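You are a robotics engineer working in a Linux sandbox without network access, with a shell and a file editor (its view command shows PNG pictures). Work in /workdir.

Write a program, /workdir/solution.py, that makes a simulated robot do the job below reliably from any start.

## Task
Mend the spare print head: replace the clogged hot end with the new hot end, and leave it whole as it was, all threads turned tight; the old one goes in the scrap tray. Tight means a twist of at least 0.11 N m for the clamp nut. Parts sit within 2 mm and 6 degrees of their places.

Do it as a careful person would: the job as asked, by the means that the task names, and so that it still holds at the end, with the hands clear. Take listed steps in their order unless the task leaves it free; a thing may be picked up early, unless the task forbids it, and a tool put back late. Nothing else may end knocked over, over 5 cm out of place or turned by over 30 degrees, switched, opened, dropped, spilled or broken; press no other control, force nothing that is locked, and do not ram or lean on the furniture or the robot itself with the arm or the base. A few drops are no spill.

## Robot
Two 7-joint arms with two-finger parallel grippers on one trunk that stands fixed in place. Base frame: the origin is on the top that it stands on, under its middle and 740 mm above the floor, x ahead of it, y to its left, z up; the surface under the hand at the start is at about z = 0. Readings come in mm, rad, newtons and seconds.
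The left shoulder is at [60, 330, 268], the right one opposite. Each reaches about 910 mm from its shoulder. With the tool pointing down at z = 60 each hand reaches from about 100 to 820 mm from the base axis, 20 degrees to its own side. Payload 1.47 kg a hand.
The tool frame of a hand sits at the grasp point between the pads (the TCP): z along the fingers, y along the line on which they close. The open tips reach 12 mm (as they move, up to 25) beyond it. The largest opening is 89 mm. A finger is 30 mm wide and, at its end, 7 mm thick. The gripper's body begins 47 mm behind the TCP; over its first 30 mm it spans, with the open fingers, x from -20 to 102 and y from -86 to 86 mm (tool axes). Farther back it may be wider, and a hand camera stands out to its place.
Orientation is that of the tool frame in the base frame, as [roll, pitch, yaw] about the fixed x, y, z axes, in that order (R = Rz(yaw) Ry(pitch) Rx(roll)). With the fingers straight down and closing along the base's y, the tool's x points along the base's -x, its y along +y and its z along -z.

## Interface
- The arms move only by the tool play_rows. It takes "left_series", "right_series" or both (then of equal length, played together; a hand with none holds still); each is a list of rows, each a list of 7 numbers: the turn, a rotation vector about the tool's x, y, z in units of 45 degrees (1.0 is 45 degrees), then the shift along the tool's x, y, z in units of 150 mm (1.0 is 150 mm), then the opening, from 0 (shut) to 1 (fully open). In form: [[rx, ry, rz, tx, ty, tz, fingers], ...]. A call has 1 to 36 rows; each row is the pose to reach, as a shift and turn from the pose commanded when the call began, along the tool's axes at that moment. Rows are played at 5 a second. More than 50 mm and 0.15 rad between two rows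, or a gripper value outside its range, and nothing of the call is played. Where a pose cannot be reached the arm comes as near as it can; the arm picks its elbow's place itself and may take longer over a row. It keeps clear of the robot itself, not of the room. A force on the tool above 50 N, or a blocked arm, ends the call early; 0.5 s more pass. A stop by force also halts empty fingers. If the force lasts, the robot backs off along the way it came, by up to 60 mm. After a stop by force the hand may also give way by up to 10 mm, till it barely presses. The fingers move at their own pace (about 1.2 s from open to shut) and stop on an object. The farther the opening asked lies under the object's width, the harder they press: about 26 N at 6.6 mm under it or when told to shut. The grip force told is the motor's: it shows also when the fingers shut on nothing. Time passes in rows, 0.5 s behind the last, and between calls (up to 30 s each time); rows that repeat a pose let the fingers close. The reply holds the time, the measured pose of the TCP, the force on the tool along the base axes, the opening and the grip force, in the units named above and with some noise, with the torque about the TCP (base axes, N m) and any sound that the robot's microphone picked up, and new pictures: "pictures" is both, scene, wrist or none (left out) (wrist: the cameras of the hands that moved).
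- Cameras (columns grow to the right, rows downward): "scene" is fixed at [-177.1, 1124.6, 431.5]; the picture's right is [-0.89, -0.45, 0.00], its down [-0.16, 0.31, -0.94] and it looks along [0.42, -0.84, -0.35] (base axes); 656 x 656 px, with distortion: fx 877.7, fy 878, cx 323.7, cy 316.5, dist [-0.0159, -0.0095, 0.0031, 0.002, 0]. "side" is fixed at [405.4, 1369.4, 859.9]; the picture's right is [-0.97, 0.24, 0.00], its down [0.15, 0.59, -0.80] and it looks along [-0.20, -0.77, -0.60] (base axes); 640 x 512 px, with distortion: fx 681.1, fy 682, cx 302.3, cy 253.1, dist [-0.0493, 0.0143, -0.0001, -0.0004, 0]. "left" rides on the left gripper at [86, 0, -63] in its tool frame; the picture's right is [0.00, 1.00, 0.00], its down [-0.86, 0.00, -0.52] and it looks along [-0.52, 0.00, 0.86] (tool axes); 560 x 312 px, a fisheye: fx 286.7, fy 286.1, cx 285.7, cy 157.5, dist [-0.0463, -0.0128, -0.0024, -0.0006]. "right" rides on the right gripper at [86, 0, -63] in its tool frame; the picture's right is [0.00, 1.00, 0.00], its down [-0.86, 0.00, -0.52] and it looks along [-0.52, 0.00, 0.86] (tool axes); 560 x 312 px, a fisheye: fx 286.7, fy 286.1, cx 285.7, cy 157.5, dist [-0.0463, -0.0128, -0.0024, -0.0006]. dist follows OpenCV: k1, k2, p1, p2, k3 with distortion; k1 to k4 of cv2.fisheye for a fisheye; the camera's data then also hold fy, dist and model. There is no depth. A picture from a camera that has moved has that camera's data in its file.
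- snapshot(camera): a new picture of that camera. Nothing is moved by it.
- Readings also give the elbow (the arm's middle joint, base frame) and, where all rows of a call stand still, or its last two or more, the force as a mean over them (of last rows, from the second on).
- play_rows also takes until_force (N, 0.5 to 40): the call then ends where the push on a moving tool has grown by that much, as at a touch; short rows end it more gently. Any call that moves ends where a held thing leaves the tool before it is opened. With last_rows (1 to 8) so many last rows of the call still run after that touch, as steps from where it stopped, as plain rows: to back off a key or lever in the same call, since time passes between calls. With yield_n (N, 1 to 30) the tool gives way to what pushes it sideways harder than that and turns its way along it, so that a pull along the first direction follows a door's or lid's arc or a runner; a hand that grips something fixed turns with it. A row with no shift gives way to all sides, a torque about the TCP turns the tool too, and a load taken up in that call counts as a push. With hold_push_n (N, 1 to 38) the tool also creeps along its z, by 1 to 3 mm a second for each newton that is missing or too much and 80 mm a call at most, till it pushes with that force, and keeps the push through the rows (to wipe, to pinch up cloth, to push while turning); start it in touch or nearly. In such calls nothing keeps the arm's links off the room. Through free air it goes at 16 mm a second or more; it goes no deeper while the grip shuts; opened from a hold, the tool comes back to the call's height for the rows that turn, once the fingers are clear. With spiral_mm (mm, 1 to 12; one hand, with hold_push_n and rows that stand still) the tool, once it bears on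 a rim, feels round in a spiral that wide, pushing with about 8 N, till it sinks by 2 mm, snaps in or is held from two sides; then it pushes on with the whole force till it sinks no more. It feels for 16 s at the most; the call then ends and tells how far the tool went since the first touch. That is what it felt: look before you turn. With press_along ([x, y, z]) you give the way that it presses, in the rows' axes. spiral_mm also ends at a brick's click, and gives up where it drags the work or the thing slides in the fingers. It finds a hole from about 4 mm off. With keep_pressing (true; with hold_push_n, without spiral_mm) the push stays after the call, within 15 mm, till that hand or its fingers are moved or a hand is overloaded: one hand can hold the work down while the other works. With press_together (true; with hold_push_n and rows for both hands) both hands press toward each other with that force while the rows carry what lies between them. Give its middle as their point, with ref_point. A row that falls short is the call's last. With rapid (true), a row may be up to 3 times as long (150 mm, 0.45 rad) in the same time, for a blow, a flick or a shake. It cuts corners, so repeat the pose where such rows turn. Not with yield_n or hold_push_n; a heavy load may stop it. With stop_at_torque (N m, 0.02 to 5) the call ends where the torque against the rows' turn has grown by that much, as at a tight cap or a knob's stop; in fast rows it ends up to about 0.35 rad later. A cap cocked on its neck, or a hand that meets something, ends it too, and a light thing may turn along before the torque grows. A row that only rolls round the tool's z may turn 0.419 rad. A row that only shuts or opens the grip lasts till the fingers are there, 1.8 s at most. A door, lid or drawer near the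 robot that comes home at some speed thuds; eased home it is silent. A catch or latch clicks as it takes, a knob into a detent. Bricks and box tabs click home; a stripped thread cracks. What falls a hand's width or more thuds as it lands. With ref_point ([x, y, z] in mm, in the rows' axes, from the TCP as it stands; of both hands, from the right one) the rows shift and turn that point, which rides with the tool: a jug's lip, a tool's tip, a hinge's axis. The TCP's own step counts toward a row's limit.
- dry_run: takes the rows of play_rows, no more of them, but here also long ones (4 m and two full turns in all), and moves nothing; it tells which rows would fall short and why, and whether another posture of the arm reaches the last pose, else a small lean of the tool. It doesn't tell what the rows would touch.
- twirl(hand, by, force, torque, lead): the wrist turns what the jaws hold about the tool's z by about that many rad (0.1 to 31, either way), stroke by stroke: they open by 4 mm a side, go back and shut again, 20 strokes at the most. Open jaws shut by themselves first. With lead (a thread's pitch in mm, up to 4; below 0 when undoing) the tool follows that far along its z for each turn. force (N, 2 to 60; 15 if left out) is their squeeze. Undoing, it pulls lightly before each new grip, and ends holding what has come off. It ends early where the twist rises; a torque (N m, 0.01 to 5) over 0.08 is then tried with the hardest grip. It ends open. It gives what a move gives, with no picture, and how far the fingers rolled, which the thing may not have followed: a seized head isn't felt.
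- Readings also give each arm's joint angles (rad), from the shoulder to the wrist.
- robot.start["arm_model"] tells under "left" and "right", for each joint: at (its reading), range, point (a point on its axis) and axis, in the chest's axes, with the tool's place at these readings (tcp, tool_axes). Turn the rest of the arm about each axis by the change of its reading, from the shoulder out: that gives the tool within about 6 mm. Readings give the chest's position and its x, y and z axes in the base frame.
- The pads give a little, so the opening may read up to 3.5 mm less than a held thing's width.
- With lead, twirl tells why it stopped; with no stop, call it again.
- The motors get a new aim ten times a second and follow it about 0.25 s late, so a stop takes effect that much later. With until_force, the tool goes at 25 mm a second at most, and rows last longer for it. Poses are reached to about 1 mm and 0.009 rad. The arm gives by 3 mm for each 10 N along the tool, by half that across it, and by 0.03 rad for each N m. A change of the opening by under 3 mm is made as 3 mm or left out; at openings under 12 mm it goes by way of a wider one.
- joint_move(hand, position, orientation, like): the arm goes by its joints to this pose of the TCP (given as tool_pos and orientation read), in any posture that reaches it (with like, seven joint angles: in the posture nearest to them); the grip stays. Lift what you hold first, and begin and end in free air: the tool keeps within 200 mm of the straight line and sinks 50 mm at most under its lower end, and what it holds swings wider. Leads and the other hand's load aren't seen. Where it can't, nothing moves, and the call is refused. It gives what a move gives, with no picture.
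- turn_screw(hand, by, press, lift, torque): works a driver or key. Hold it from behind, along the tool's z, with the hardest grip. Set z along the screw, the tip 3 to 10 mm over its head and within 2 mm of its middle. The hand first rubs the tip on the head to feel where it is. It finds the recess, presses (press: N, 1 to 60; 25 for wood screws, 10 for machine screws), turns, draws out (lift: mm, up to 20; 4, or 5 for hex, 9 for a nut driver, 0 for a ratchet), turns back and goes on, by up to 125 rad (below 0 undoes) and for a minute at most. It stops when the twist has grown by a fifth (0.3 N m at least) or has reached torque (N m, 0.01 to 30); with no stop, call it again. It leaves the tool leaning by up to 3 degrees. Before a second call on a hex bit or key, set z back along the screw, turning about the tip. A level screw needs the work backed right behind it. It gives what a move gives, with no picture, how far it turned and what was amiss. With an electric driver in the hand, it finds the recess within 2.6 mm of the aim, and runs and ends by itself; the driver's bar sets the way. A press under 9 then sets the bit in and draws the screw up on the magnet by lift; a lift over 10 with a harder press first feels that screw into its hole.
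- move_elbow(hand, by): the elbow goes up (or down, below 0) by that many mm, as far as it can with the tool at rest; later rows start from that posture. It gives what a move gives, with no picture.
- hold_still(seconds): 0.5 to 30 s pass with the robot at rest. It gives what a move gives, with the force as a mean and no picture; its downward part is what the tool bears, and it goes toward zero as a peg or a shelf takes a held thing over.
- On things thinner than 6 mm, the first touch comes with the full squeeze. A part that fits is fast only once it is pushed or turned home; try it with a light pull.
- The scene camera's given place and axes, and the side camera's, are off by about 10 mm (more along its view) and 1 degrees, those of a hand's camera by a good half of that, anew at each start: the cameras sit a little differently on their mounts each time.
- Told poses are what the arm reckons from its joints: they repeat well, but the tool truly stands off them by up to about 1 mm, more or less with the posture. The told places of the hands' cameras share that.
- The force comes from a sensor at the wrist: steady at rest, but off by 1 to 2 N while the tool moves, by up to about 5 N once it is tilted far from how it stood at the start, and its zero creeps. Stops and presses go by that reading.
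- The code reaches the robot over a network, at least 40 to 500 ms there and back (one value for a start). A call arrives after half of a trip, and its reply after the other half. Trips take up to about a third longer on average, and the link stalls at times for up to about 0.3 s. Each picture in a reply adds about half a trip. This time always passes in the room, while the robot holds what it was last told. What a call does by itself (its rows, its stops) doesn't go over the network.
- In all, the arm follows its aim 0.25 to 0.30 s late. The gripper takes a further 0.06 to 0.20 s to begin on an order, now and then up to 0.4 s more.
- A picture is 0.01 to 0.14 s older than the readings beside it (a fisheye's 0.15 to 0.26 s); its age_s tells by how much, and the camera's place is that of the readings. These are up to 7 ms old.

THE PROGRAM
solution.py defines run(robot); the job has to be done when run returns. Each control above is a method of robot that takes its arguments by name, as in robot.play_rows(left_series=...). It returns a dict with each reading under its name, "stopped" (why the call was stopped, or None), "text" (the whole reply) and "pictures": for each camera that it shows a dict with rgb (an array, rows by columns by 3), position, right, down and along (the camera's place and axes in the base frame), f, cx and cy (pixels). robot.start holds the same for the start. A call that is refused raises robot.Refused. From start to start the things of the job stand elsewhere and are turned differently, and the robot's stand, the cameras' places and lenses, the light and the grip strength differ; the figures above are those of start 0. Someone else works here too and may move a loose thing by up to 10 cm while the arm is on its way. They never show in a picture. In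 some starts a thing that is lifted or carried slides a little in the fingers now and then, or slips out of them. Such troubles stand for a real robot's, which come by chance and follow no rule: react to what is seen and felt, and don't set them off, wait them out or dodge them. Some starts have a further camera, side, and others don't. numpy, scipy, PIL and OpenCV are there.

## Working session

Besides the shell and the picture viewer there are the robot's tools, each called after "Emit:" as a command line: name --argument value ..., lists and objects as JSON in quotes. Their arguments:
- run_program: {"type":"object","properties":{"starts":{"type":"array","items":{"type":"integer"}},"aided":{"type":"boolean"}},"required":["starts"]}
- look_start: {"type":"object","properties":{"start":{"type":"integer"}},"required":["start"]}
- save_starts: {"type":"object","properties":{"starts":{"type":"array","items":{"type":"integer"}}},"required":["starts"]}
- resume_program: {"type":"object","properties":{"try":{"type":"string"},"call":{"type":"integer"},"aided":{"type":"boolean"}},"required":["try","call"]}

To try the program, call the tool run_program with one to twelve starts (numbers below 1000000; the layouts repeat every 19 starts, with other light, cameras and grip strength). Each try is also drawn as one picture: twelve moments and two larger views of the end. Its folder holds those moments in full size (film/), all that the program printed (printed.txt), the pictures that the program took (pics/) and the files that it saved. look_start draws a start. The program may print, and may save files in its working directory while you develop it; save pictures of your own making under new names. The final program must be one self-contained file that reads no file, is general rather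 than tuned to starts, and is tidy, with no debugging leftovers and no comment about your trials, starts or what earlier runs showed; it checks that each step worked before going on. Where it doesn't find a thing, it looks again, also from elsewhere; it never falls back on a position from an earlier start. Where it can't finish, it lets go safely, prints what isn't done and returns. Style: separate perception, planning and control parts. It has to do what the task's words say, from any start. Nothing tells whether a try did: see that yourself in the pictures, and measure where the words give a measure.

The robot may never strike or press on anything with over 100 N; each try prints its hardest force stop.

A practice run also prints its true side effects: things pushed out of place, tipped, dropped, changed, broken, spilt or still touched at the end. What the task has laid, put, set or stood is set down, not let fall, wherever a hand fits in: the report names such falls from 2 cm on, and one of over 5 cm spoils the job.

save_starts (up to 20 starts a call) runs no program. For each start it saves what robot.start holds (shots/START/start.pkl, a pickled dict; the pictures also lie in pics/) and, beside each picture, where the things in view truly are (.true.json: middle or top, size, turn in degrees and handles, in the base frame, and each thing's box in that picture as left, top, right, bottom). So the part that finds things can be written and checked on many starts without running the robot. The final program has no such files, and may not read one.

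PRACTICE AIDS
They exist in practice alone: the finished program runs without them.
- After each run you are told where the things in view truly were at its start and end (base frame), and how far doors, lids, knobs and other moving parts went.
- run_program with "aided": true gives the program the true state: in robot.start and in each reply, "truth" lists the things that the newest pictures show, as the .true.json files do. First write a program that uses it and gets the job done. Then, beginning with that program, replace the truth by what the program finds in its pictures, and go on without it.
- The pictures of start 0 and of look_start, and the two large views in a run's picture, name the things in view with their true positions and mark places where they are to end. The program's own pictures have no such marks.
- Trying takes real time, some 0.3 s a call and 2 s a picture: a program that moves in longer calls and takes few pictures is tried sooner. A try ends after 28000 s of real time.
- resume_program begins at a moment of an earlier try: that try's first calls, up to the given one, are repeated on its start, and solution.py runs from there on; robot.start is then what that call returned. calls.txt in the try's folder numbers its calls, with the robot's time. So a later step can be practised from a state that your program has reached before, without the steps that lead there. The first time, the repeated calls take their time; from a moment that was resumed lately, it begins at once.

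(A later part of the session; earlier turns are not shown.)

```bash
cd /workdir; wc -l src/*.py; cat src/a_head.py src/c0_plan.py src/c1_scene.py
```

```text
   96 src/a_head.py
  106 src/b0_cam.py
  121 src/b1_model.py
  100 src/b2_fit.py
   70 src/b3_map.py
   65 src/b4_find.py
   84 src/b5_things.py
  288 src/c0_plan.py
  196 src/c1_scene.py
  113 src/d0_arm.py
  428 src/e_job.py
 1667 total
"""Replace the clogged hot end of the spare print head.

Lengths are in mm, angles in rad, poses are 4 x 4 matrices in the base frame.
PERCEPTION finds the things in the hand cameras' pictures, PLANNING chooses
postures, routes and places, CONTROL moves the arms and does the job.
"""
import functools
import itertools

import cv2
import numpy as np
from scipy import ndimage
from scipy.sparse import csgraph, csr_matrix
from scipy.spatial import ConvexHull, cKDTree
from scipy.spatial.transform import Rotation


class Trouble(Exception):
    """A step could not be done."""


class OutOfReach(Trouble):
    """The arm has no clear posture or way for what is wanted."""


class Slipped(Trouble):
    """A held part has left the fingers."""


# =============================================================================
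# GEOMETRY
# =============================================================================

def rot(axis, angle):
    """Rotation matrices about the x (0), y (1) or z (2) axis."""
    angle = np.asarray(angle, float)
    R = np.zeros(angle.shape + (3, 3))
    j, k = (axis + 1) % 3, (axis + 2) % 3
    R[..., axis, axis] = 1
    R[..., j, j] = R[..., k, k] = np.cos(angle)
    R[..., k, j] = np.sin(angle)
    R[..., j, k] = -np.sin(angle)
    return R


def pose(position=(0, 0, 0), R=np.eye(3)):
    T = np.zeros(np.broadcast_shapes(np.shape(position)[:-1], R.shape[:-2]) + (4, 4))
    T[..., :3, :3], T[..., :3, 3], T[..., 3, 3] = R, position, 1
    return T


def shift(x=0.0, y=0.0, z=0.0):
    return pose((x, y, z))


def turn(angle, axis=2):
    return pose(R=rot(axis, angle))


def flat(x, y, z, yaw):
    return pose((x, y, z), rot(2, yaw))


def twist(v):
    """The pose of a shift v[:3] and a rotation vector v[3:]."""
    return pose(v[:3], Rotation.from_rotvec(v[3:]).as_matrix())


def untwist(T):
    return np.r_[T[:3, 3], Rotation.from_matrix(T[:3, :3]).as_rotvec()]


def apply(T, points):
    return np.asarray(points, float) @ T[:3, :3].T + T[:3, 3]


def rotate(R, v):
    return np.einsum('...ij,...j->...i', R, v)


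def transposed(R):
    return np.swapaxes(R, -1, -2)


def yaw_of(T):
    return np.arctan2(T[1, 0], T[0, 0])


def wrap(angle):
    return (angle + np.pi) % (2 * np.pi) - np.pi


inv = np.linalg.inv
norm = np.linalg.norm
DOWN = turn(np.pi, 0)       # a tool that points down, its camera on the +x side


# =============================================================================
# PLANNING
# =============================================================================

class Kinematics:
    """One arm: spherical shoulder, elbow, offset wrist."""
    UPPER = np.array([52.5, 0, 293])
    FORE = np.array([-77.5, 0, 342.5])
    WRIST = np.array([-76.0, 0, 247])

    def __init__(self, start, side):
        model = start['arm_model'][side]
        self.shoulder = np.add(start['chest position'], model['point'][0])
        self.mirror = np.sign(model['axis'][0][2])
        self.sign = np.array([self.mirror, 1] * 3 + [self.mirror])
        self.low, self.high = np.array(model['range']).T

    def frames(self, q):
        """The frames of the base, the six links and the tool: (..., 8, 4, 4)."""
        q = np.asarray(q) * self.sign
        R = [np.broadcast_to(np.eye(3), q.shape[:-1] + (3, 3))]
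        for i in range(7):
            R.append(R[-1] @ rot(1 if i % 2 else 2, q[..., i]))
        R[7] = R[7] @ rot(2, np.pi)
        shoulder = np.broadcast_to(self.shoulder, q.shape[:-1] + (3,))
        elbow = shoulder + R[3] @ self.UPPER
        wrist = elbow + R[4] @ self.FORE
        origins = [shoulder] * 4 + [elbow, wrist, wrist, wrist + R[6] @ self.WRIST]
        return pose(np.stack(origins, -2), np.stack(R, -3))

    def tool(self, q):
        return self.frames(q)[..., 7, :, :]

    def solve(self, T, roll):
        """The four postures (..., 4, 7) that reach T with a wrist roll; nan where none does."""
        q7 = np.asarray(roll) * self.mirror
        R6 = T[..., :3, :3] @ rot(2, -np.pi - q7)
        reach = T[..., :3, 3] - R6 @ self.WRIST - self.shoulder
        q7 = np.broadcast_to(q7, reach.shape[:-1])
        a, b = norm(self.UPPER), norm(self.FORE)
        bend = np.arctan2(self.UPPER[0], self.UPPER[2]) - np.arctan2(self.FORE[0], self.FORE[2])
        postures = []
        with np.errstate(invalid='ignore', divide='ignore'):
            q4 = np.arccos(((reach ** 2).sum(-1) - a * a - b * b) / (2 * a * b)) + bend
            reach4 = rotate(rot(1, -q4), self.UPPER) + self.FORE
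            reach6 = rotate(transposed(R6), reach)
            swing = np.arcsin(-reach6[..., 1] / reach4[..., 0])
            for q5 in (swing, np.pi - swing):
                reach5 = rotate(rot(2, -q5), reach4)
                q6 = np.arctan2(reach5[..., 0], reach5[..., 2]) - np.arctan2(reach6[..., 0], reach6[..., 2])
                R3 = R6 @ rot(1, -q6) @ rot(2, -q5) @ rot(1, -q4)
                for s in (1, -1):
                    q1 = np.arctan2(s * R3[..., 1, 2], s * R3[..., 0, 2])
                    q2 = s * np.arccos(np.clip(R3[..., 2, 2], -1, 1))
                    q3 = np.arctan2(s * R3[..., 2, 1], -s * R3[..., 2, 0])
                    postures.append(np.stack([q1, q2, q3, q4, wrap(q5), wrap(q6), q7], -1))
        return np.stack(postures, -2) * self.sign

    def room(self, q):
        """How far postures are from the nearest joint limit."""
        return np.nan_to_num(np.minimum(q - self.low, self.high - q).min(-1), nan=-1.0)

    def postures(self, T):
        q = self.solve(T, np.linspace(-2.9, 2.9, 97)).reshape(-1, 7)
        return q[self.room(q) > 0.06]

    def follow(self, q, T):
        """For each posture the nearest one that reaches T; nan where there is none near."""
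        rolls = q[:, 6:] + np.linspace(-0.3, 0.3, 13)
        found = self.solve(T, rolls).reshape(len(q), -1, 7)
        gap = np.where(self.room(found) > 0.04, norm(found - q[:, None], axis=-1), np.inf)
        best = found[np.arange(len(q)), gap.argmin(1)]
        best[gap.min(1) > 0.9] = np.nan
        return best


def beads(*knots):
    """Spheres (x, y, z, r) strung along a line of knots."""
    knots = np.array(knots, float)
    parts = [knots[:1]]
    for a, b in zip(knots, knots[1:]):
        count = int(np.ceil(norm((b - a)[:3]) / (0.9 * min(a[3], b[3]))))
        parts.append(np.linspace(a, b, count + 1)[1:])
    return np.vstack(parts)


# The right arm's base and links as spheres in their frames; the left arm is its mirror image.
LINKS = (
    np.vstack([beads((0, 0, -250, 50), (0, 0, -110, 48), (0, 0, -30, 52)), [(0, 0, -290, 68), (-75, 0, -228, 30)]]),
    beads((0, -5, 0, 52), (0, 70, 0, 52)),
    beads((0, 70, 45, 52), (0, 70, 95, 52), (0, 0, 95, 48), (0, 0, 215, 43)),
    beads((-0, 0, 240, 42), (20, 22, 275, 42), (52.5, 22, 293, 42), (52.5, -55, 293, 42)),
    beads((0, -58, 0, 42), (-77, -65, 85, 42), (-77, 0, 85, 42), (-77, 0, 175, 42)),
    beads((0, -10, -150, 34), (0, -50, -110, 30), (0, -65, -60, 30), (0, -60, 0, 32)),
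    np.vstack([beads((0, 0, 0, 42), (0, -35, 0, 42)), beads((-38, 0, 0, 41), (-76, 0, 0, 40), (-76, 0, 40, 40))]),
)
MAST = np.vstack([beads((0, 0, 15, 55), (0, 0, 55, 40)), beads((0, 0, 100, 24), (-160, 0, 700, 24)), [(-130, 0, 820, 90)]])
BRACKET = (shift(-26, 0, 86), np.array([98, 32, 12]))
OPEN = 88.7


def tip_reach(opening):
    """How far the finger tips reach beyond the TCP."""
    return np.interp(opening, (0, 20, 30, 44, 60, 75, OPEN), (24.3, 25.3, 24.9, 23.7, 21.3, 17.6, 12.4))


def hand_spheres(opening):
    """The gripper and its camera as spheres in the tool frame."""
    tip, half = tip_reach(opening), opening / 2
    knuckle = np.interp(opening, (0, 20, 44, OPEN), (54, 62, 72, 86)), np.interp(opening, (20, 44, OPEN), (-45, -52, -72))
    side = [(x, half + 3.5, tip - 4.5, 4.5) for x in (-11, 0, 11)]
    side += [(x, half + 7.5, tip - z, 9) for x in (-7, 7) for z in (20, 35)]
    side += [(0, half + 15, tip - 56, 17), (0, knuckle[0] - 15, knuckle[1], 18), (0, 28, -72, 26), (0, 20, -112, 35)]
    middle = [(0, 0, -70, 25), (0, 0, -145, 44), (0, 0, -175, 50), (-38, 0, -103, 26),
              (93, 0, -83, 22), (72, 0, -100, 14), (52, 0, -114, 14)]
    return np.vstack([side, np.multiply(side, (1, -1, 1, 1)), middle])


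class Obstacles:
    """What an arm has to stay clear of: a floor level, the walls, boxes (pose, half sizes) and spheres."""
    OVERHANG = 45       # how far the arms may go beyond the outline of the bench

    def __init__(self, floor, outline, boxes, spheres):
        self.floor, self.outline, self.boxes = floor, outline, [BRACKET, *boxes]
        self.spheres = np.vstack([MAST, spheres])

    def distance(self, points):
        beyond = (points[..., :2] @ self.outline[:, :2].T + self.outline[:, 2]).max(-1)
        gap = np.minimum(points[..., 2] - self.floor, self.OVERHANG - beyond)
        for frame, half in self.boxes:
            outside = abs(apply(inv(frame), points)) - half
            np.minimum(gap, norm(np.maximum(outside, 0), axis=-1) + np.minimum(outside.max(-1), 0), out=gap)
        squares = (points ** 2).sum(-1)[..., None] - 2 * points @ self.spheres[:, :3].T + (self.spheres[:, :3] ** 2).sum(-1)
        return np.minimum(gap, (np.sqrt(abs(squares)) - self.spheres[:, 3]).min(-1))

    def clearance(self, tools, hand):
        """The least gap of a hand's spheres at each of these tool poses."""
        centres = hand[:, :3] @ transposed(tools[..., :3, :3]) + tools[..., None, :3, 3]
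        return (self.distance(centres) - hand[:, 3]).min(-1)


def waypoints(poses):
    """These poses, with more put between them until the steps are short."""
    dense = [poses[0]]
    for a, b in zip(poses, poses[1:]):
        way = untwist(inv(a) @ b)
        count = int(max(norm(way[:3]) / 55, norm(way[3:]) / 0.27)) + 1
        dense += [a @ twist(way * k / count) for k in range(1, count + 1)]
    return np.array(dense)


class Planner:
    """Clear postures of one arm, and routes between them."""
    MARGIN = 16.0
    EFFORT = np.array([1, 1, 0.7, 1, 0.7, 0.7, 0.4])

    def __init__(self, kinematics):
        self.kin = kinematics
        self.links = [spheres * (1, kinematics.mirror, 1, 1) for spheres in LINKS]
        self.random = np.random.default_rng(0)

    def body(self, q, hand):
        """The spheres of each of the eight bodies in the base frame."""
        frames = self.kin.frames(q)
        bodies = []
        for i, spheres in enumerate(self.links + [hand]):
            centres = spheres[:, :3] @ transposed(frames[..., i, :3, :3]) + frames[..., i, None, :3, 3]
            radii = np.broadcast_to(spheres[:, 3:], centres.shape[:-1] + (1,))
            bodies.append(np.concatenate([centres, radii], -1))
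        return bodies

    def self_clearance(self, bodies):
        gap = np.inf
        for near, far in (((0, 1, 2), (5, 6, 7)), ((0, 1), (4,)), ((3, 4), (7,))):
            a = np.concatenate([bodies[i] for i in near], -2)[..., None, :]
            b = np.concatenate([bodies[i] for i in far], -2)[..., None, :, :]
            gap = np.minimum(gap, (norm(a[..., :3] - b[..., :3], axis=-1) - a[..., 3] - b[..., 3]).min((-1, -2)))
        return gap

    def arm_clearance(self, q, hand, obstacles):
        """The least gap of the links to the obstacles, and of the arm and hand to themselves."""
        bodies = self.body(q, hand)
        links = np.concatenate(bodies[3:7], -2)
        return np.minimum((obstacles.distance(links[..., :3]) - links[..., 3]).min(-1), self.self_clearance(bodies))

    def clearance(self, q, hand, obstacles):
        return np.minimum(self.arm_clearance(q, hand, obstacles), obstacles.clearance(self.kin.tool(q), hand))

    def rate(self, q, poses, hand, obstacles):
        """The cost of working through these tool poses from each posture; inf where it can't be done."""
        cost = np.zeros(len(q))
        for T in poses:
            live = np.isfinite(cost)
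            if not live.any():
                break
            after = self.kin.follow(q[live], T)
            gap = np.nan_to_num(self.arm_clearance(after, hand, obstacles), nan=-1.0)
            strain = np.maximum(0, 35 - gap) / 8 + 15 * np.maximum(0, 0.3 - self.kin.room(after))
            cost[live] = np.maximum(cost[live], np.where(gap > 10, strain, np.inf))
            q = q.copy()
            q[live] = after
        return cost

    def entries(self, poses, hand, obstacles):
        """The postures at the first pose from which all the poses can be worked through, with their costs."""
        q = self.kin.postures(poses[0])
        cost = self.rate(q, poses, hand, obstacles)
        return q[np.isfinite(cost)], cost[np.isfinite(cost)]

    def route(self, start, goals, costs, hand, obstacles, tilt):
        """Waypoints from start to the cheapest goal in reach, and its index. The tool leans by tilt at most."""
        own = float(self.clearance(start, hand, obstacles))
        ends = self.clearance(goals, hand, obstacles)
        tilt = max(tilt, np.arccos(-self.kin.tool(start)[2, 2]) + 0.05)

        def passable(a, b):
            q = np.linspace(a, b, int(abs(b - a).max() / 0.035) + 2)
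            tools = self.kin.tool(q)
            if (-tools[:, 2, 2] < np.cos(tilt)).any():
                return False
            # Close to either end the route may be as tight as that end is.
            way = np.r_[0, np.cumsum(norm(np.diff(tools[:, :3, 3], axis=0), axis=1))]
            gap = self.clearance(q, hand, obstacles)
            need = np.minimum(np.minimum(gap[0] + way / 10, gap[-1] + (way[-1] - way) / 10) - 1.5, self.MARGIN)
            return (gap >= need).all()

        costs = costs + np.where(ends > min(own, 4), 0, np.inf)
        direct = costs + norm((goals - start) * self.EFFORT, axis=1)
        for i in np.argsort(direct)[:12]:
            if direct[i] < direct.min() + 1 and passable(start, goals[i]):
                return [goals[i]], i
        chosen = np.argsort(costs + 0.15 * norm(goals - start, axis=1))[:150]
        chosen = chosen[np.isfinite(costs[chosen])]
        for count in (4000, 16000) if len(chosen) else ():
            anchors = self.kin.tool(np.vstack([start, goals[chosen]]))[:, :3, 3]
            nodes = np.vstack([start, goals[chosen], self.roadmap(anchors, count, hand, obstacles)])
            path = self.search(nodes, costs[chosen], passable)
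            if path:
                return self.shorten(nodes[path], passable)[1:], chosen[path[-1] - 1]
        raise OutOfReach('no clear way for the arm')

    def roadmap(self, anchors, count, hand, obstacles):
        """Clear postures with the tool pointing down, over the anchors and all round."""
        uniform = self.random.uniform
        places = uniform((-150, -450, 130), (550, 450, 500), (count, 3)) + self.kin.shoulder * (0, 1, 0)
        near = count // 4
        places[:near] = anchors[0] + uniform((-60, -60, 0), (60, 60, 220), (near, 3))
        places[near:2 * near] = self.random.choice(anchors[1:], near) + uniform((-60, -60, 0), (60, 60, 220), (near, 3))
        tools = pose(places, rot(2, uniform(-np.pi, np.pi, count))) @ DOWN
        q = self.kin.solve(tools, uniform(-2.9, 2.9, count)).reshape(-1, 7)
        q = self.random.permutation(q[self.kin.room(q) > 0.08])[:count // 2]
        gaps = [self.clearance(part, hand, obstacles) for part in np.array_split(q, len(q) // 200 + 1)]
        return q[np.concatenate(gaps) > self.MARGIN]

    def search(self, nodes, goal_costs, passable):
        """The cheapest way from node 0 to one of the next nodes, checking only the edges that it takes."""
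        count = len(nodes)
        lengths, neighbours = cKDTree(nodes * self.EFFORT).query(nodes * self.EFFORT, min(count, 40))
        graph = csr_matrix((lengths.ravel() ** 1.2 + 0.01, neighbours.ravel(), np.arange(count + 1) * lengths.shape[1]))
        graph = graph.maximum(graph.T).tocsr()
        checked = set()
        for _ in range(400):
            distance, before = csgraph.dijkstra(graph, indices=0, return_predecessors=True)
            total = distance[1:len(goal_costs) + 1] + goal_costs
            if not np.isfinite(total.min()):
                break
            path = [1 + total.argmin()]
            while path[0]:
                path.insert(0, before[path[0]])
            edges = set(zip(path, path[1:]))
            if edges <= checked:
                return path
            for a, b in edges - checked:
                if passable(nodes[a], nodes[b]):
                    checked.add((a, b))
                else:
                    graph[a, b] = graph[b, a] = np.inf
        return None

    @staticmethod
    def shorten(path, passable):
        kept, i = [path[0]], 0
        while i < len(path) - 1:
            i = next(j for j in range(len(path) - 1, i, -1) if j == i + 1 or passable(path[i], path[j]))
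            kept.append(path[i])
        return kept

def raised(T, by):
    return shift(z=by) @ T


def above(T):
    """The pose over T at which the hand and its load are clear of all that is low."""
    return raised(T, max(0.0, Scene.HOVER - T[2, 3]))


def compass(count):
    return np.arange(count) * 2 * np.pi / count


class Scene:
    """The bench and the things on it, and the choice of poses and places among them."""
    LOW = 85.0          # nothing on the bench but the leaflets is taller than this
    HOVER = 140.0
    STEEP = np.arctan2(0.517, 0.856)       # the lean of the tool that makes its camera look straight down

    def __init__(self, robot_spheres):
        self.bench = BenchMap(robot_spheres)
        self.outline, self.leaflets = self.bench.outline(), None
        self.head, self.tray = Thing('print head', HEADS), Thing('scrap tray', TRAYS)
        self.nut = Part('clamp nut', NUTS, NUT_SEAT, shift(z=38.5), 21, 31)
        self.shroud = Part('fan shroud', SHROUDS, SHROUD_SEAT, shift(-14, 0, 37), 44, 58)
        self.old = Part('clogged hot end', HOT_ENDS, HOT_END_SEAT, shift(z=19.5), 22, 34)
        self.new = Part('new hot end', HOT_ENDS, HOT_END_SEAT, shift(z=19.5), 22, 34, seated=False)
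        self.parts = [self.nut, self.shroud, self.old, self.new]

    def place_head(self, at):
        self.head.at = at
        for part in self.parts:
            if part.seated:
                part.at = at @ part.seat

    def head_model(self, but=None):
        """The head with the parts that are on it now."""
        return joined((CARRIAGE, shift()), *[(p.model, p.seat) for p in self.parts if p.seated and p is not but])

    def standing(self, but=None):
        """The loose things whose places on the bench are known."""
        loose = [part for part in self.parts if not part.seated and part.held is None]
        return [thing for thing in [self.tray, *loose] if thing is not but and thing.at is not None]

    def filter_for(self, thing):
        """Tells which points of a picture could be this thing: on the bench, and not part of something else."""
        def allowed(points, picture):
            free = (points[:, :2] @ self.outline[:, :2].T + self.outline[:, 2]).max(-1) < 0
            free &= norm(points[:, :2], axis=1) > 50
            for leaflet in self.leaflets:
                free &= ~LEAFLET.hides(apply(inv(leaflet), picture.eye[:3, 3]), apply(inv(leaflet), points))
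            boxes = [other.box() for other in self.standing(thing) if other is not self.tray or thing is self.nut]
            if thing is not self.head and self.head.at is not None:
                boxes += self.head_boxes()
            for frame, half in boxes:
                free &= (abs(apply(inv(frame), points)[:, :2]) > half[:2] + 4).any(1)
            return free
        return allowed

    def candidates(self, thing, pictures):
        """Where the thing may be, the likeliest place first."""
        matches = [match for picture in pictures for match in thing.kind.candidates(picture, self.filter_for(thing), 1)]
        matches, places = sorted(matches, key=lambda match: -match[0]), []
        while matches and matches[0][0] > 0.3:
            near = [norm(at[:2, 3] - matches[0][1][:2, 3]) < 30 for _, at in matches]
            scores = [score for (score, _), close in zip(matches, near) if close]
            places.append((scores[0] + 0.1 * sum(scores[1:3]), matches[0][1]))
            matches = [match for match, close in zip(matches, near) if not close]
        return [at for _, at in sorted(places, key=lambda place: -place[0])]

    def head_boxes(self):
        """The carriage with the parts on it, and the rail under it."""
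        height = 81 if self.nut.seated else 69 if self.shroud.seated else 63
        return [(self.head.at @ shift(-1, 0, height / 2), np.array([35, 33, height / 2])),
                (self.head.at @ shift(z=13), np.array([22, 75, 13]))]

    def obstacles(self, spheres, near=None):
        """For travel, everything low counts as a raised floor. For work near things, the others count one by one."""
        if self.leaflets is None:
            return Obstacles(275, self.outline, [], spheres)
        boxes = [(leaflet @ LEAN @ shift(33, 0, 153), np.array([37, 214, 157])) for leaflet in self.leaflets]
        boxes += [(leaflet @ shift(140, 0, 80), np.array([57, 214, 80])) for leaflet in self.leaflets]
        if near is None:
            return Obstacles(self.LOW, self.outline, boxes, spheres)
        boxes += [thing.box() for thing in self.standing() if thing not in near]
        return Obstacles(-50, self.outline, boxes + ([] if self.head in near else self.head_boxes()), spheres)

    def entries(self, planner, poses, hand, spheres, near):
        """The postures, with their costs, from which an arm can work through these poses."""
        poses, free = waypoints(poses), self.obstacles(spheres)
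        gap = (self.obstacles(spheres, near) if len(poses) > 1 else free).clearance(poses, hand).min()
        if gap < 2 or free.clearance(poses[0], hand) < 5:
            return np.zeros((0, 7)), np.zeros(0)
        q, cost = planner.entries(poses, hand, free)
        return q, cost + max(0, 20 - gap) / 5

    def plan(self, planner, q, hand, spheres, options, near, tilt):
        """The cheapest option that an arm can work through from posture q, and the waypoints to its first pose."""
        goals, costs, owners, best = [], [], [], np.inf
        for index in np.argsort([cost for cost, _ in options], kind='stable'):
            cost, poses = options[index]
            if cost > best or len(goals) >= 40:
                break
            postures, strains = self.entries(planner, poses, hand, spheres, near)
            if len(postures):
                goals.append(postures)
                costs.append(cost + strains)
                owners += [index] * len(postures)
                best = min(best, (costs[-1] + norm((postures - q) * planner.EFFORT, axis=1)).min())
        if not goals:
            raise OutOfReach('no clear posture for the arm')
        way, goal = planner.route(q, np.vstack(goals), np.concatenate(costs), hand, self.obstacles(spheres), tilt)
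        return owners[goal], way

    def least_cost(self, planner, hand, spheres, options, near):
        """The cost of the first option, from the cheapest on, that an arm could work through."""
        for cost, poses in sorted(options, key=lambda option: option[0]):
            _, strains = self.entries(planner, poses, hand, spheres, near)
            if len(strains):
                return cost + strains.min()
        return np.inf

    # Each of the following gives options: a cost, and the tool poses to work through.

    def views(self, point, distance, leans=(0, 0.25, 0.5)):
        """Poses from which the camera has a point in the middle of its picture."""
        return [(lean, [flat(*point, yaw) @ DOWN @ turn(lean, 1) @ turn(-self.STEEP, 1) @ shift(z=-distance)
                        @ turn(self.STEEP, 1) @ shift(-86, 0, 63)]) for lean in leans for yaw in compass(12)]

    def rests(self, shoulder):
        """Poses for an idle hand, high up and far from the work."""
        work = np.array([thing.at[:2, 3] for thing in [self.head, *self.standing()]])
        places = shoulder[:2] + [(r * np.cos(a), r * np.sin(a)) for r in (300, 420) for a in compass(12)]
        return [(max(0, 650 - norm(work - place, axis=1).min()) / 40, [flat(*place, 420, yaw) @ DOWN])
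                for place in places for yaw in compass(4)]

    def grips(self, part):
        """Ways to take a part from above, with the camera on its +x side where that matters."""
        if part is self.nut:
            ways = [(0, turn(yaw)) for yaw in compass(12)]
        elif part.kind is HOT_ENDS and not part.seated:
            ways = [(10 * abs(lean), turn(lean, 0) @ shift(z=8 * abs(lean))) for lean in (0, 0.12, -0.12, 0.22, -0.22)]
        else:
            ways = [(0, shift())]
        return [(cost, [above(T), T]) for cost, way in ways for T in [part.at @ way @ part.grip]]

    def rollings(self, part, roll):
        """Ways to roll a hot end back in its fork: over it, gripping it at a lean, and leaning the other way."""
        options = []
        for span, share in itertools.product((0.44, 0.2), (0.5, 0, 1)):
            by = np.clip(roll, -span, span)
            start, end = (part.at @ turn(by * k, 0) @ shift(z=1.5) @ part.grip for k in (share, share - 1))
            if abs(by) * max(share, 1 - share) < 0.23:
                options.append((10 * abs(roll - by) + abs(share - 0.5), [above(start), start, end]))
        return options

    def strokes(self, tighten):
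        """Ways to turn the nut: over it, at the start of a stroke, and at its end."""
        nut = self.head.at @ NUT_SEAT
        return [((2.6 - span) * 2, [above(start), start, start @ turn(span if tighten else -span)])
                for span in (2.6, 2.0, 1.5, 1.0, 0.6) for start in [nut @ turn(yaw) @ self.nut.grip for yaw in compass(18)]]

    def parking(self, part, shunned):
        """Costs and poses of free places near the head for a part to stand."""
        room = ndimage.distance_transform_edt(self.bench.bare)[::5, ::5].ravel() * self.bench.CELL
        points = self.bench.cells[::5, ::5].reshape(-1, 3)
        for frame, half in [thing.box() for thing in self.standing(part)] + self.head_boxes():
            room = np.minimum(room, norm(np.maximum(abs(apply(inv(frame), points)[:, :2]) - half[:2], 0), axis=1))
        for point in shunned:
            room = np.minimum(room, norm(points[:, :2] - point, axis=1))
        spare = room - (32 if part is self.nut else 50)
        cost = norm(points - self.head.at[:3, 3], axis=1) / 70 + np.maximum(0, 25 - spare) / 15 + np.where(spare < 0, np.inf, 0)
        if part is not self.new:
            cost += np.maximum(0, 130 - norm(points - self.new.at[:3, 3], axis=1)) / 25
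        places = []
        while len(places) < 30 and np.isfinite(cost.min()):
            places.append((cost.min(), points[cost.argmin()]))
            cost[norm(points - places[-1][1], axis=1) < 35] = np.inf
        middle = shift(*-part.grip[:2, 3])
        return [(cost, flat(*point, yaw) @ middle @ part.kind.rests[0]) for cost, point in places for yaw in compass(8)]

    def in_tray(self):
        """Costs and poses of places for the old hot end on the tray's floor."""
        return [(abs(x) / 20 + abs(np.sin(yaw)), self.tray.at @ flat(x, 0, 4, yaw) @ HOT_ENDS.rests[0])
                for x in (0, -15, 15) for yaw in compass(12)]

    def lookouts(self, around):
        """Points that cover the bench, the nearest to a place first."""
        points, chosen = self.bench.top(), [around]
        points = points[np.argsort(norm(points - around, axis=1))]
        while True:
            points = points[norm(points - chosen[-1], axis=1) > 170]
            if not len(points):
                return chosen
            chosen.append(points[0])
```

```bash
cd /workdir; cat src/d0_arm.py; cat dev/sim.py
```

```text
# =============================================================================
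# CONTROL
# =============================================================================

class Arm:
    """Moves one arm and keeps its latest readings."""

    def __init__(self, robot, side):
        self.robot, self.side, self.reading = robot, side, robot.start
        self.kin = Kinematics(robot.start, side)
        self.planner = Planner(self.kin)
        self.camera = Camera(robot.start['pictures'][side], self.tool)
        self.aim = self.tool                    # the pose last commanded
        self.opening = self.width               # the opening last commanded
        self.load = None                        # the part that the hand holds

    def read(self, name):
        return np.array(self.reading[f'{self.side}_{name}'], float)

    @property
    def tool(self):
        return pose(self.read('tool_pos'), Rotation.from_euler('xyz', self.read('orientation')).as_matrix())

    @property
    def q(self):
        return self.read('joint angles')

    @property
    def width(self):
        return float(self.read('grip_width'))

    @property
    def hand(self):
        """The hand as spheres, with its load and with room to let go of it."""
        if self.load:
            return np.vstack([hand_spheres(self.load.opening), self.load.spheres()])
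        return hand_spheres(self.width)

    def spheres(self):
        return np.vstack(self.planner.body(self.q, self.hand))

    def note(self, reading, target):
        """Take in the reply to a move. Tells why the move ended early, if it did."""
        self.reading = reading
        gap = untwist(inv(target) @ self.tool)
        early = reading['stopped'] or ('out of reach' if 'out of reach' in reading['text'] else None)
        self.aim = self.tool if early or norm(gap[:3]) > 6 or norm(gap[3:]) > 0.05 else target
        if self.load and self.width < self.load.width - 6:
            raise Slipped(f'the {self.load.name} slipped out of the fingers')
        return early

    def play(self, poses, **options):
        """Go through these poses, one in each row."""
        grip = min(1.0, self.opening / OPEN)
        rows = [untwist(inv(self.aim) @ T) for T in poses]
        series = [[*map(float, row[3:] / (np.pi / 4)), *map(float, row[:3] / 150), grip] for row in rows]
        return self.note(self.robot.play_rows(**{f'{self.side}_series': series}, **options), poses[-1])

    def line(self, target, step=25.0, angle_step=0.14, **options):
        """Move straight to a pose, by steps of this size in each row."""
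        start, way = self.aim, untwist(inv(self.aim) @ target)
        count = int(np.clip(np.ceil(max(norm(way[:3]) / step, norm(way[3:]) / angle_step)), 1, 34))
        early = self.play([start @ twist(way * k / count) for k in range(1, count + 1)] + [target], **options)
        if early and 'until_force' in options and norm(way[:3]) > 1:
            # After a touch the commanded pose lies on the line, as far along as the tool got.
            self.aim = start @ twist(way * ((inv(start) @ self.tool)[:3, 3] @ way[:3] / (way[:3] @ way[:3])))
        return early

    def rub(self, target):
        """Slide slowly to a place, at whatever height keeps a light push downward."""
        way = (target - self.aim)[:3, 3] * (1, 1, 0)
        shares = np.minimum(1, np.arange(1, 27) * 0.25 / (norm(way) + 0.01))
        self.play([pose(way * share) @ self.aim for share in shares[:max(10, (shares < 1).sum() + 1)]], hold_push_n=3)
        self.aim = raised(self.aim, (self.tool - self.aim)[2, 3] - 0.8)

    def roll(self, target):
        """Get onto the axis of a pose that is near, and roll round it quickly to that pose."""
        angle = untwist(inv(target) @ self.aim)[5]
        return self.play([target @ turn(a) for a in np.linspace(angle, 0, int(abs(angle) / 0.4) + 2)] + [target])

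    def fingers(self, opening):
        if opening != self.opening:
            self.opening = opening
            self.play([self.aim] * 2)

    def take(self, part, held):
        self.load, part.held, part.seated = part, held, False

    def release(self):
        """Open the fingers; the part is believed to stay where they had it."""
        part, self.load = self.load, None
        part.at, part.held = self.tool @ part.held, None
        self.fingers(part.opening)

    def picture(self):
        self.note(self.robot.hold_still(seconds=0.5), self.aim)
        rgb = self.robot.snapshot(camera=self.side)['pictures'][self.side]['rgb']
        return Picture(self.camera, rgb, self.tool, self.width)

    def follow(self, postures):
        """Go through postures by the joints, in steps short enough to keep to the planned way."""
        for goal in postures:
            start = self.q
            for q in np.linspace(start, goal, int(np.ceil(abs(goal - start).max() / 0.5)) + 1)[1:]:
                T = self.kin.tool(q)
                angles = Rotation.from_matrix(T[:3, :3]).as_euler('xyz')
                if self.note(self.robot.joint_move(hand=self.side, position=T[:3, 3].tolist(),
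                                                   orientation=angles.tolist(), like=q.tolist()), T):
                    return self.reading['stopped']
        return None


exec(open('/workdir/dev/lib.py').read())
SC=pickle.load(open('/workdir/dev/scenes.pkl','rb'))
class FArm(Arm):
    def __init__(s,robot,side):
        s._q=np.array(robot.start[side+'_joint angles']); s._w=88.7; s.kin=Kinematics(robot.start,side); super().__init__(robot,side); s.dist=0; s.tilt=0
    tool=property(lambda s:s.kin.tool(s._q)); q=property(lambda s:s._q); width=property(lambda s:s._w)
    def line(s,T,**k):
        for X in waypoints([s.tool,T])[1:]:
            q=s.kin.follow(s._q[None],X)[0]
            if np.isnan(q).any(): EV.append('short'); break
            s._q=q
        s.aim=s.tool
    def fingers(s,o): s.opening=o; s._w=o if o else 22
    def follow(s,way):
        for g in way:
            s.dist+=abs(g-s._q).max()
            if s.load and np.arccos(-s.kin.tool(np.linspace(s._q,g,20))[:,2,2]).max()>.6: EV.append('tilt')
            s._q=g
        s.aim=s.tool
    def picture(s): return None
class FJob(Job):
    def picture(s): return None
    def survey(s):
        for a in s.arms: a.line(raised(a.aim,max(0,370-a.tool[2,3])))
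    def sight_load(s): return type('P',(),{'tool':s.arm.tool})
    def home_in(s,part,grip): s.arm.line(part.at@grip); return True
    def shut_on(s,part): s.arm.fingers(0); return True
    def lower(s,goal,h,b): s.arm.line(goal); return 0
    def insert(s,part,seat,proud=0): s.arm.line(part.carrier(s.scene.head.at@seat)); return s.scene.head.at
    def inspect(s,part): part.at=s.scene.head.at@part.seat; s.arm.line(raised(s.arm.aim,30)); return np.zeros(6),None
    def confirm(s,t,p): return any(s.can_travel(s.scene.views(t.at[:3,3],d)) for d in (230,320)) or EV.append('noview') or True
    def change_hands(s): EV.append('swap'); super().change_hands()
    def unfitness(s,a): u=super().unfitness(a); EV.append('%.1f'%u); return u
    def unscrew(s):
        n=s.scene.nut; s.arm.fingers(n.opening); g,a=s.reach_over_nut(False); EV.append('%.1f'%a); s.arm.line(n.at@g); s.arm.line(n.at@g@turn(a)); s.arm.take(n,inv(n.grip)); s.rise()
    def fit_nut(s,n):
        g,a=s.reach_over_nut(True); EV.append('%.1f'%a); s.arm.line(s.scene.head.at@NUT_SEAT@g); s.arm.release(); n.seated=True; return True
    def travel(s,o,near=()):
        try: return super().travel(o,near)
        except OutOfReach as e:
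            if near or s.arm.load: EV.append('!'+str(e)[9:13]); global LAST; LAST=(s,o,near,s.arm,s.arm.q,s.arm.hand,s.other.spheres())
            raise
Arm=FArm; Thing.spot=lambda *a:True; heater_roll=lambda *a:0; fuse=lambda s,g,*a,**k:g
class Sighting:
    def __init__(s,*a,**k): s.picture=None
Thing.spot=lambda *a:Sighting()
def make(n,seed=0):
    S=SC[n]; tr=S['truth']
    class Rb: start=S['start']; Refused=ZeroDivisionError
    job=FJob(Rb); sc=job.scene; sc.bench.bare=S['bare']; sc.outline=S['outline']; rng=np.random.default_rng(seed+100*n)
    LF=[flat(*t['centre'][:2],0,np.radians(t['yaw']+90))@shift(-96.5) for k,t in tr.items() if k[0]=='leaflet']
    if n==7: LF=[flat(-68,149,0,np.pi)]
    if n==15: LF=[flat(-66,57,0,np.pi)]
    sc.leaflets=LF; sc.bench.leaflets=lambda:LF
    g=lambda nm,z:flat(*tr[nm]['centre'][:2],z,np.radians(tr[nm]['yaw']+90))
    at={sc.head:g('fan shroud',0)@shift(2),sc.new:g('new hot end',11),sc.tray:g('scrap tray',0)@turn(np.pi/2)}
    if seed:
        room=ndimage.distance_transform_edt(S['bare'])*4; pts=sc.bench.cells[room>35]; pts=pts[norm(pts-at[sc.new][:3,3],axis=1)<110]
        if len(pts): at[sc.new]=flat(*rng.choice(pts)[:2],11,rng.uniform(-3.2,3.2))
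        for a in job.arms: a.planner.random=rng
    sc.candidates=lambda t,p:[at[t]]
    return job
def sim(n,seed=0):
    global EV; EV=[]; job=make(n,seed); t0=time.time()
    try:
        for k,(name,step) in enumerate(job.steps()): EV.append('|'); step()
    except Trouble as e: EV.append('FAIL '+str(e))
    print(n,seed,job.arm.side[0],' '.join(EV),'rad %.0f cpu %.0f'%(sum(a.dist for a in job.arms),time.time()-t0),flush=True)
    return job
if __name__=='__main__' and sys.argv[0].endswith('sim.py'):
    def f(a): sim(*a)
    seeds=eval(sys.argv[1]); ns=[int(a) for a in sys.argv[2:]] or sorted(SC)
    with multiprocessing.Pool(2) as P: P.map(f,[(n,s) for n in ns for s in seeds],1)
```

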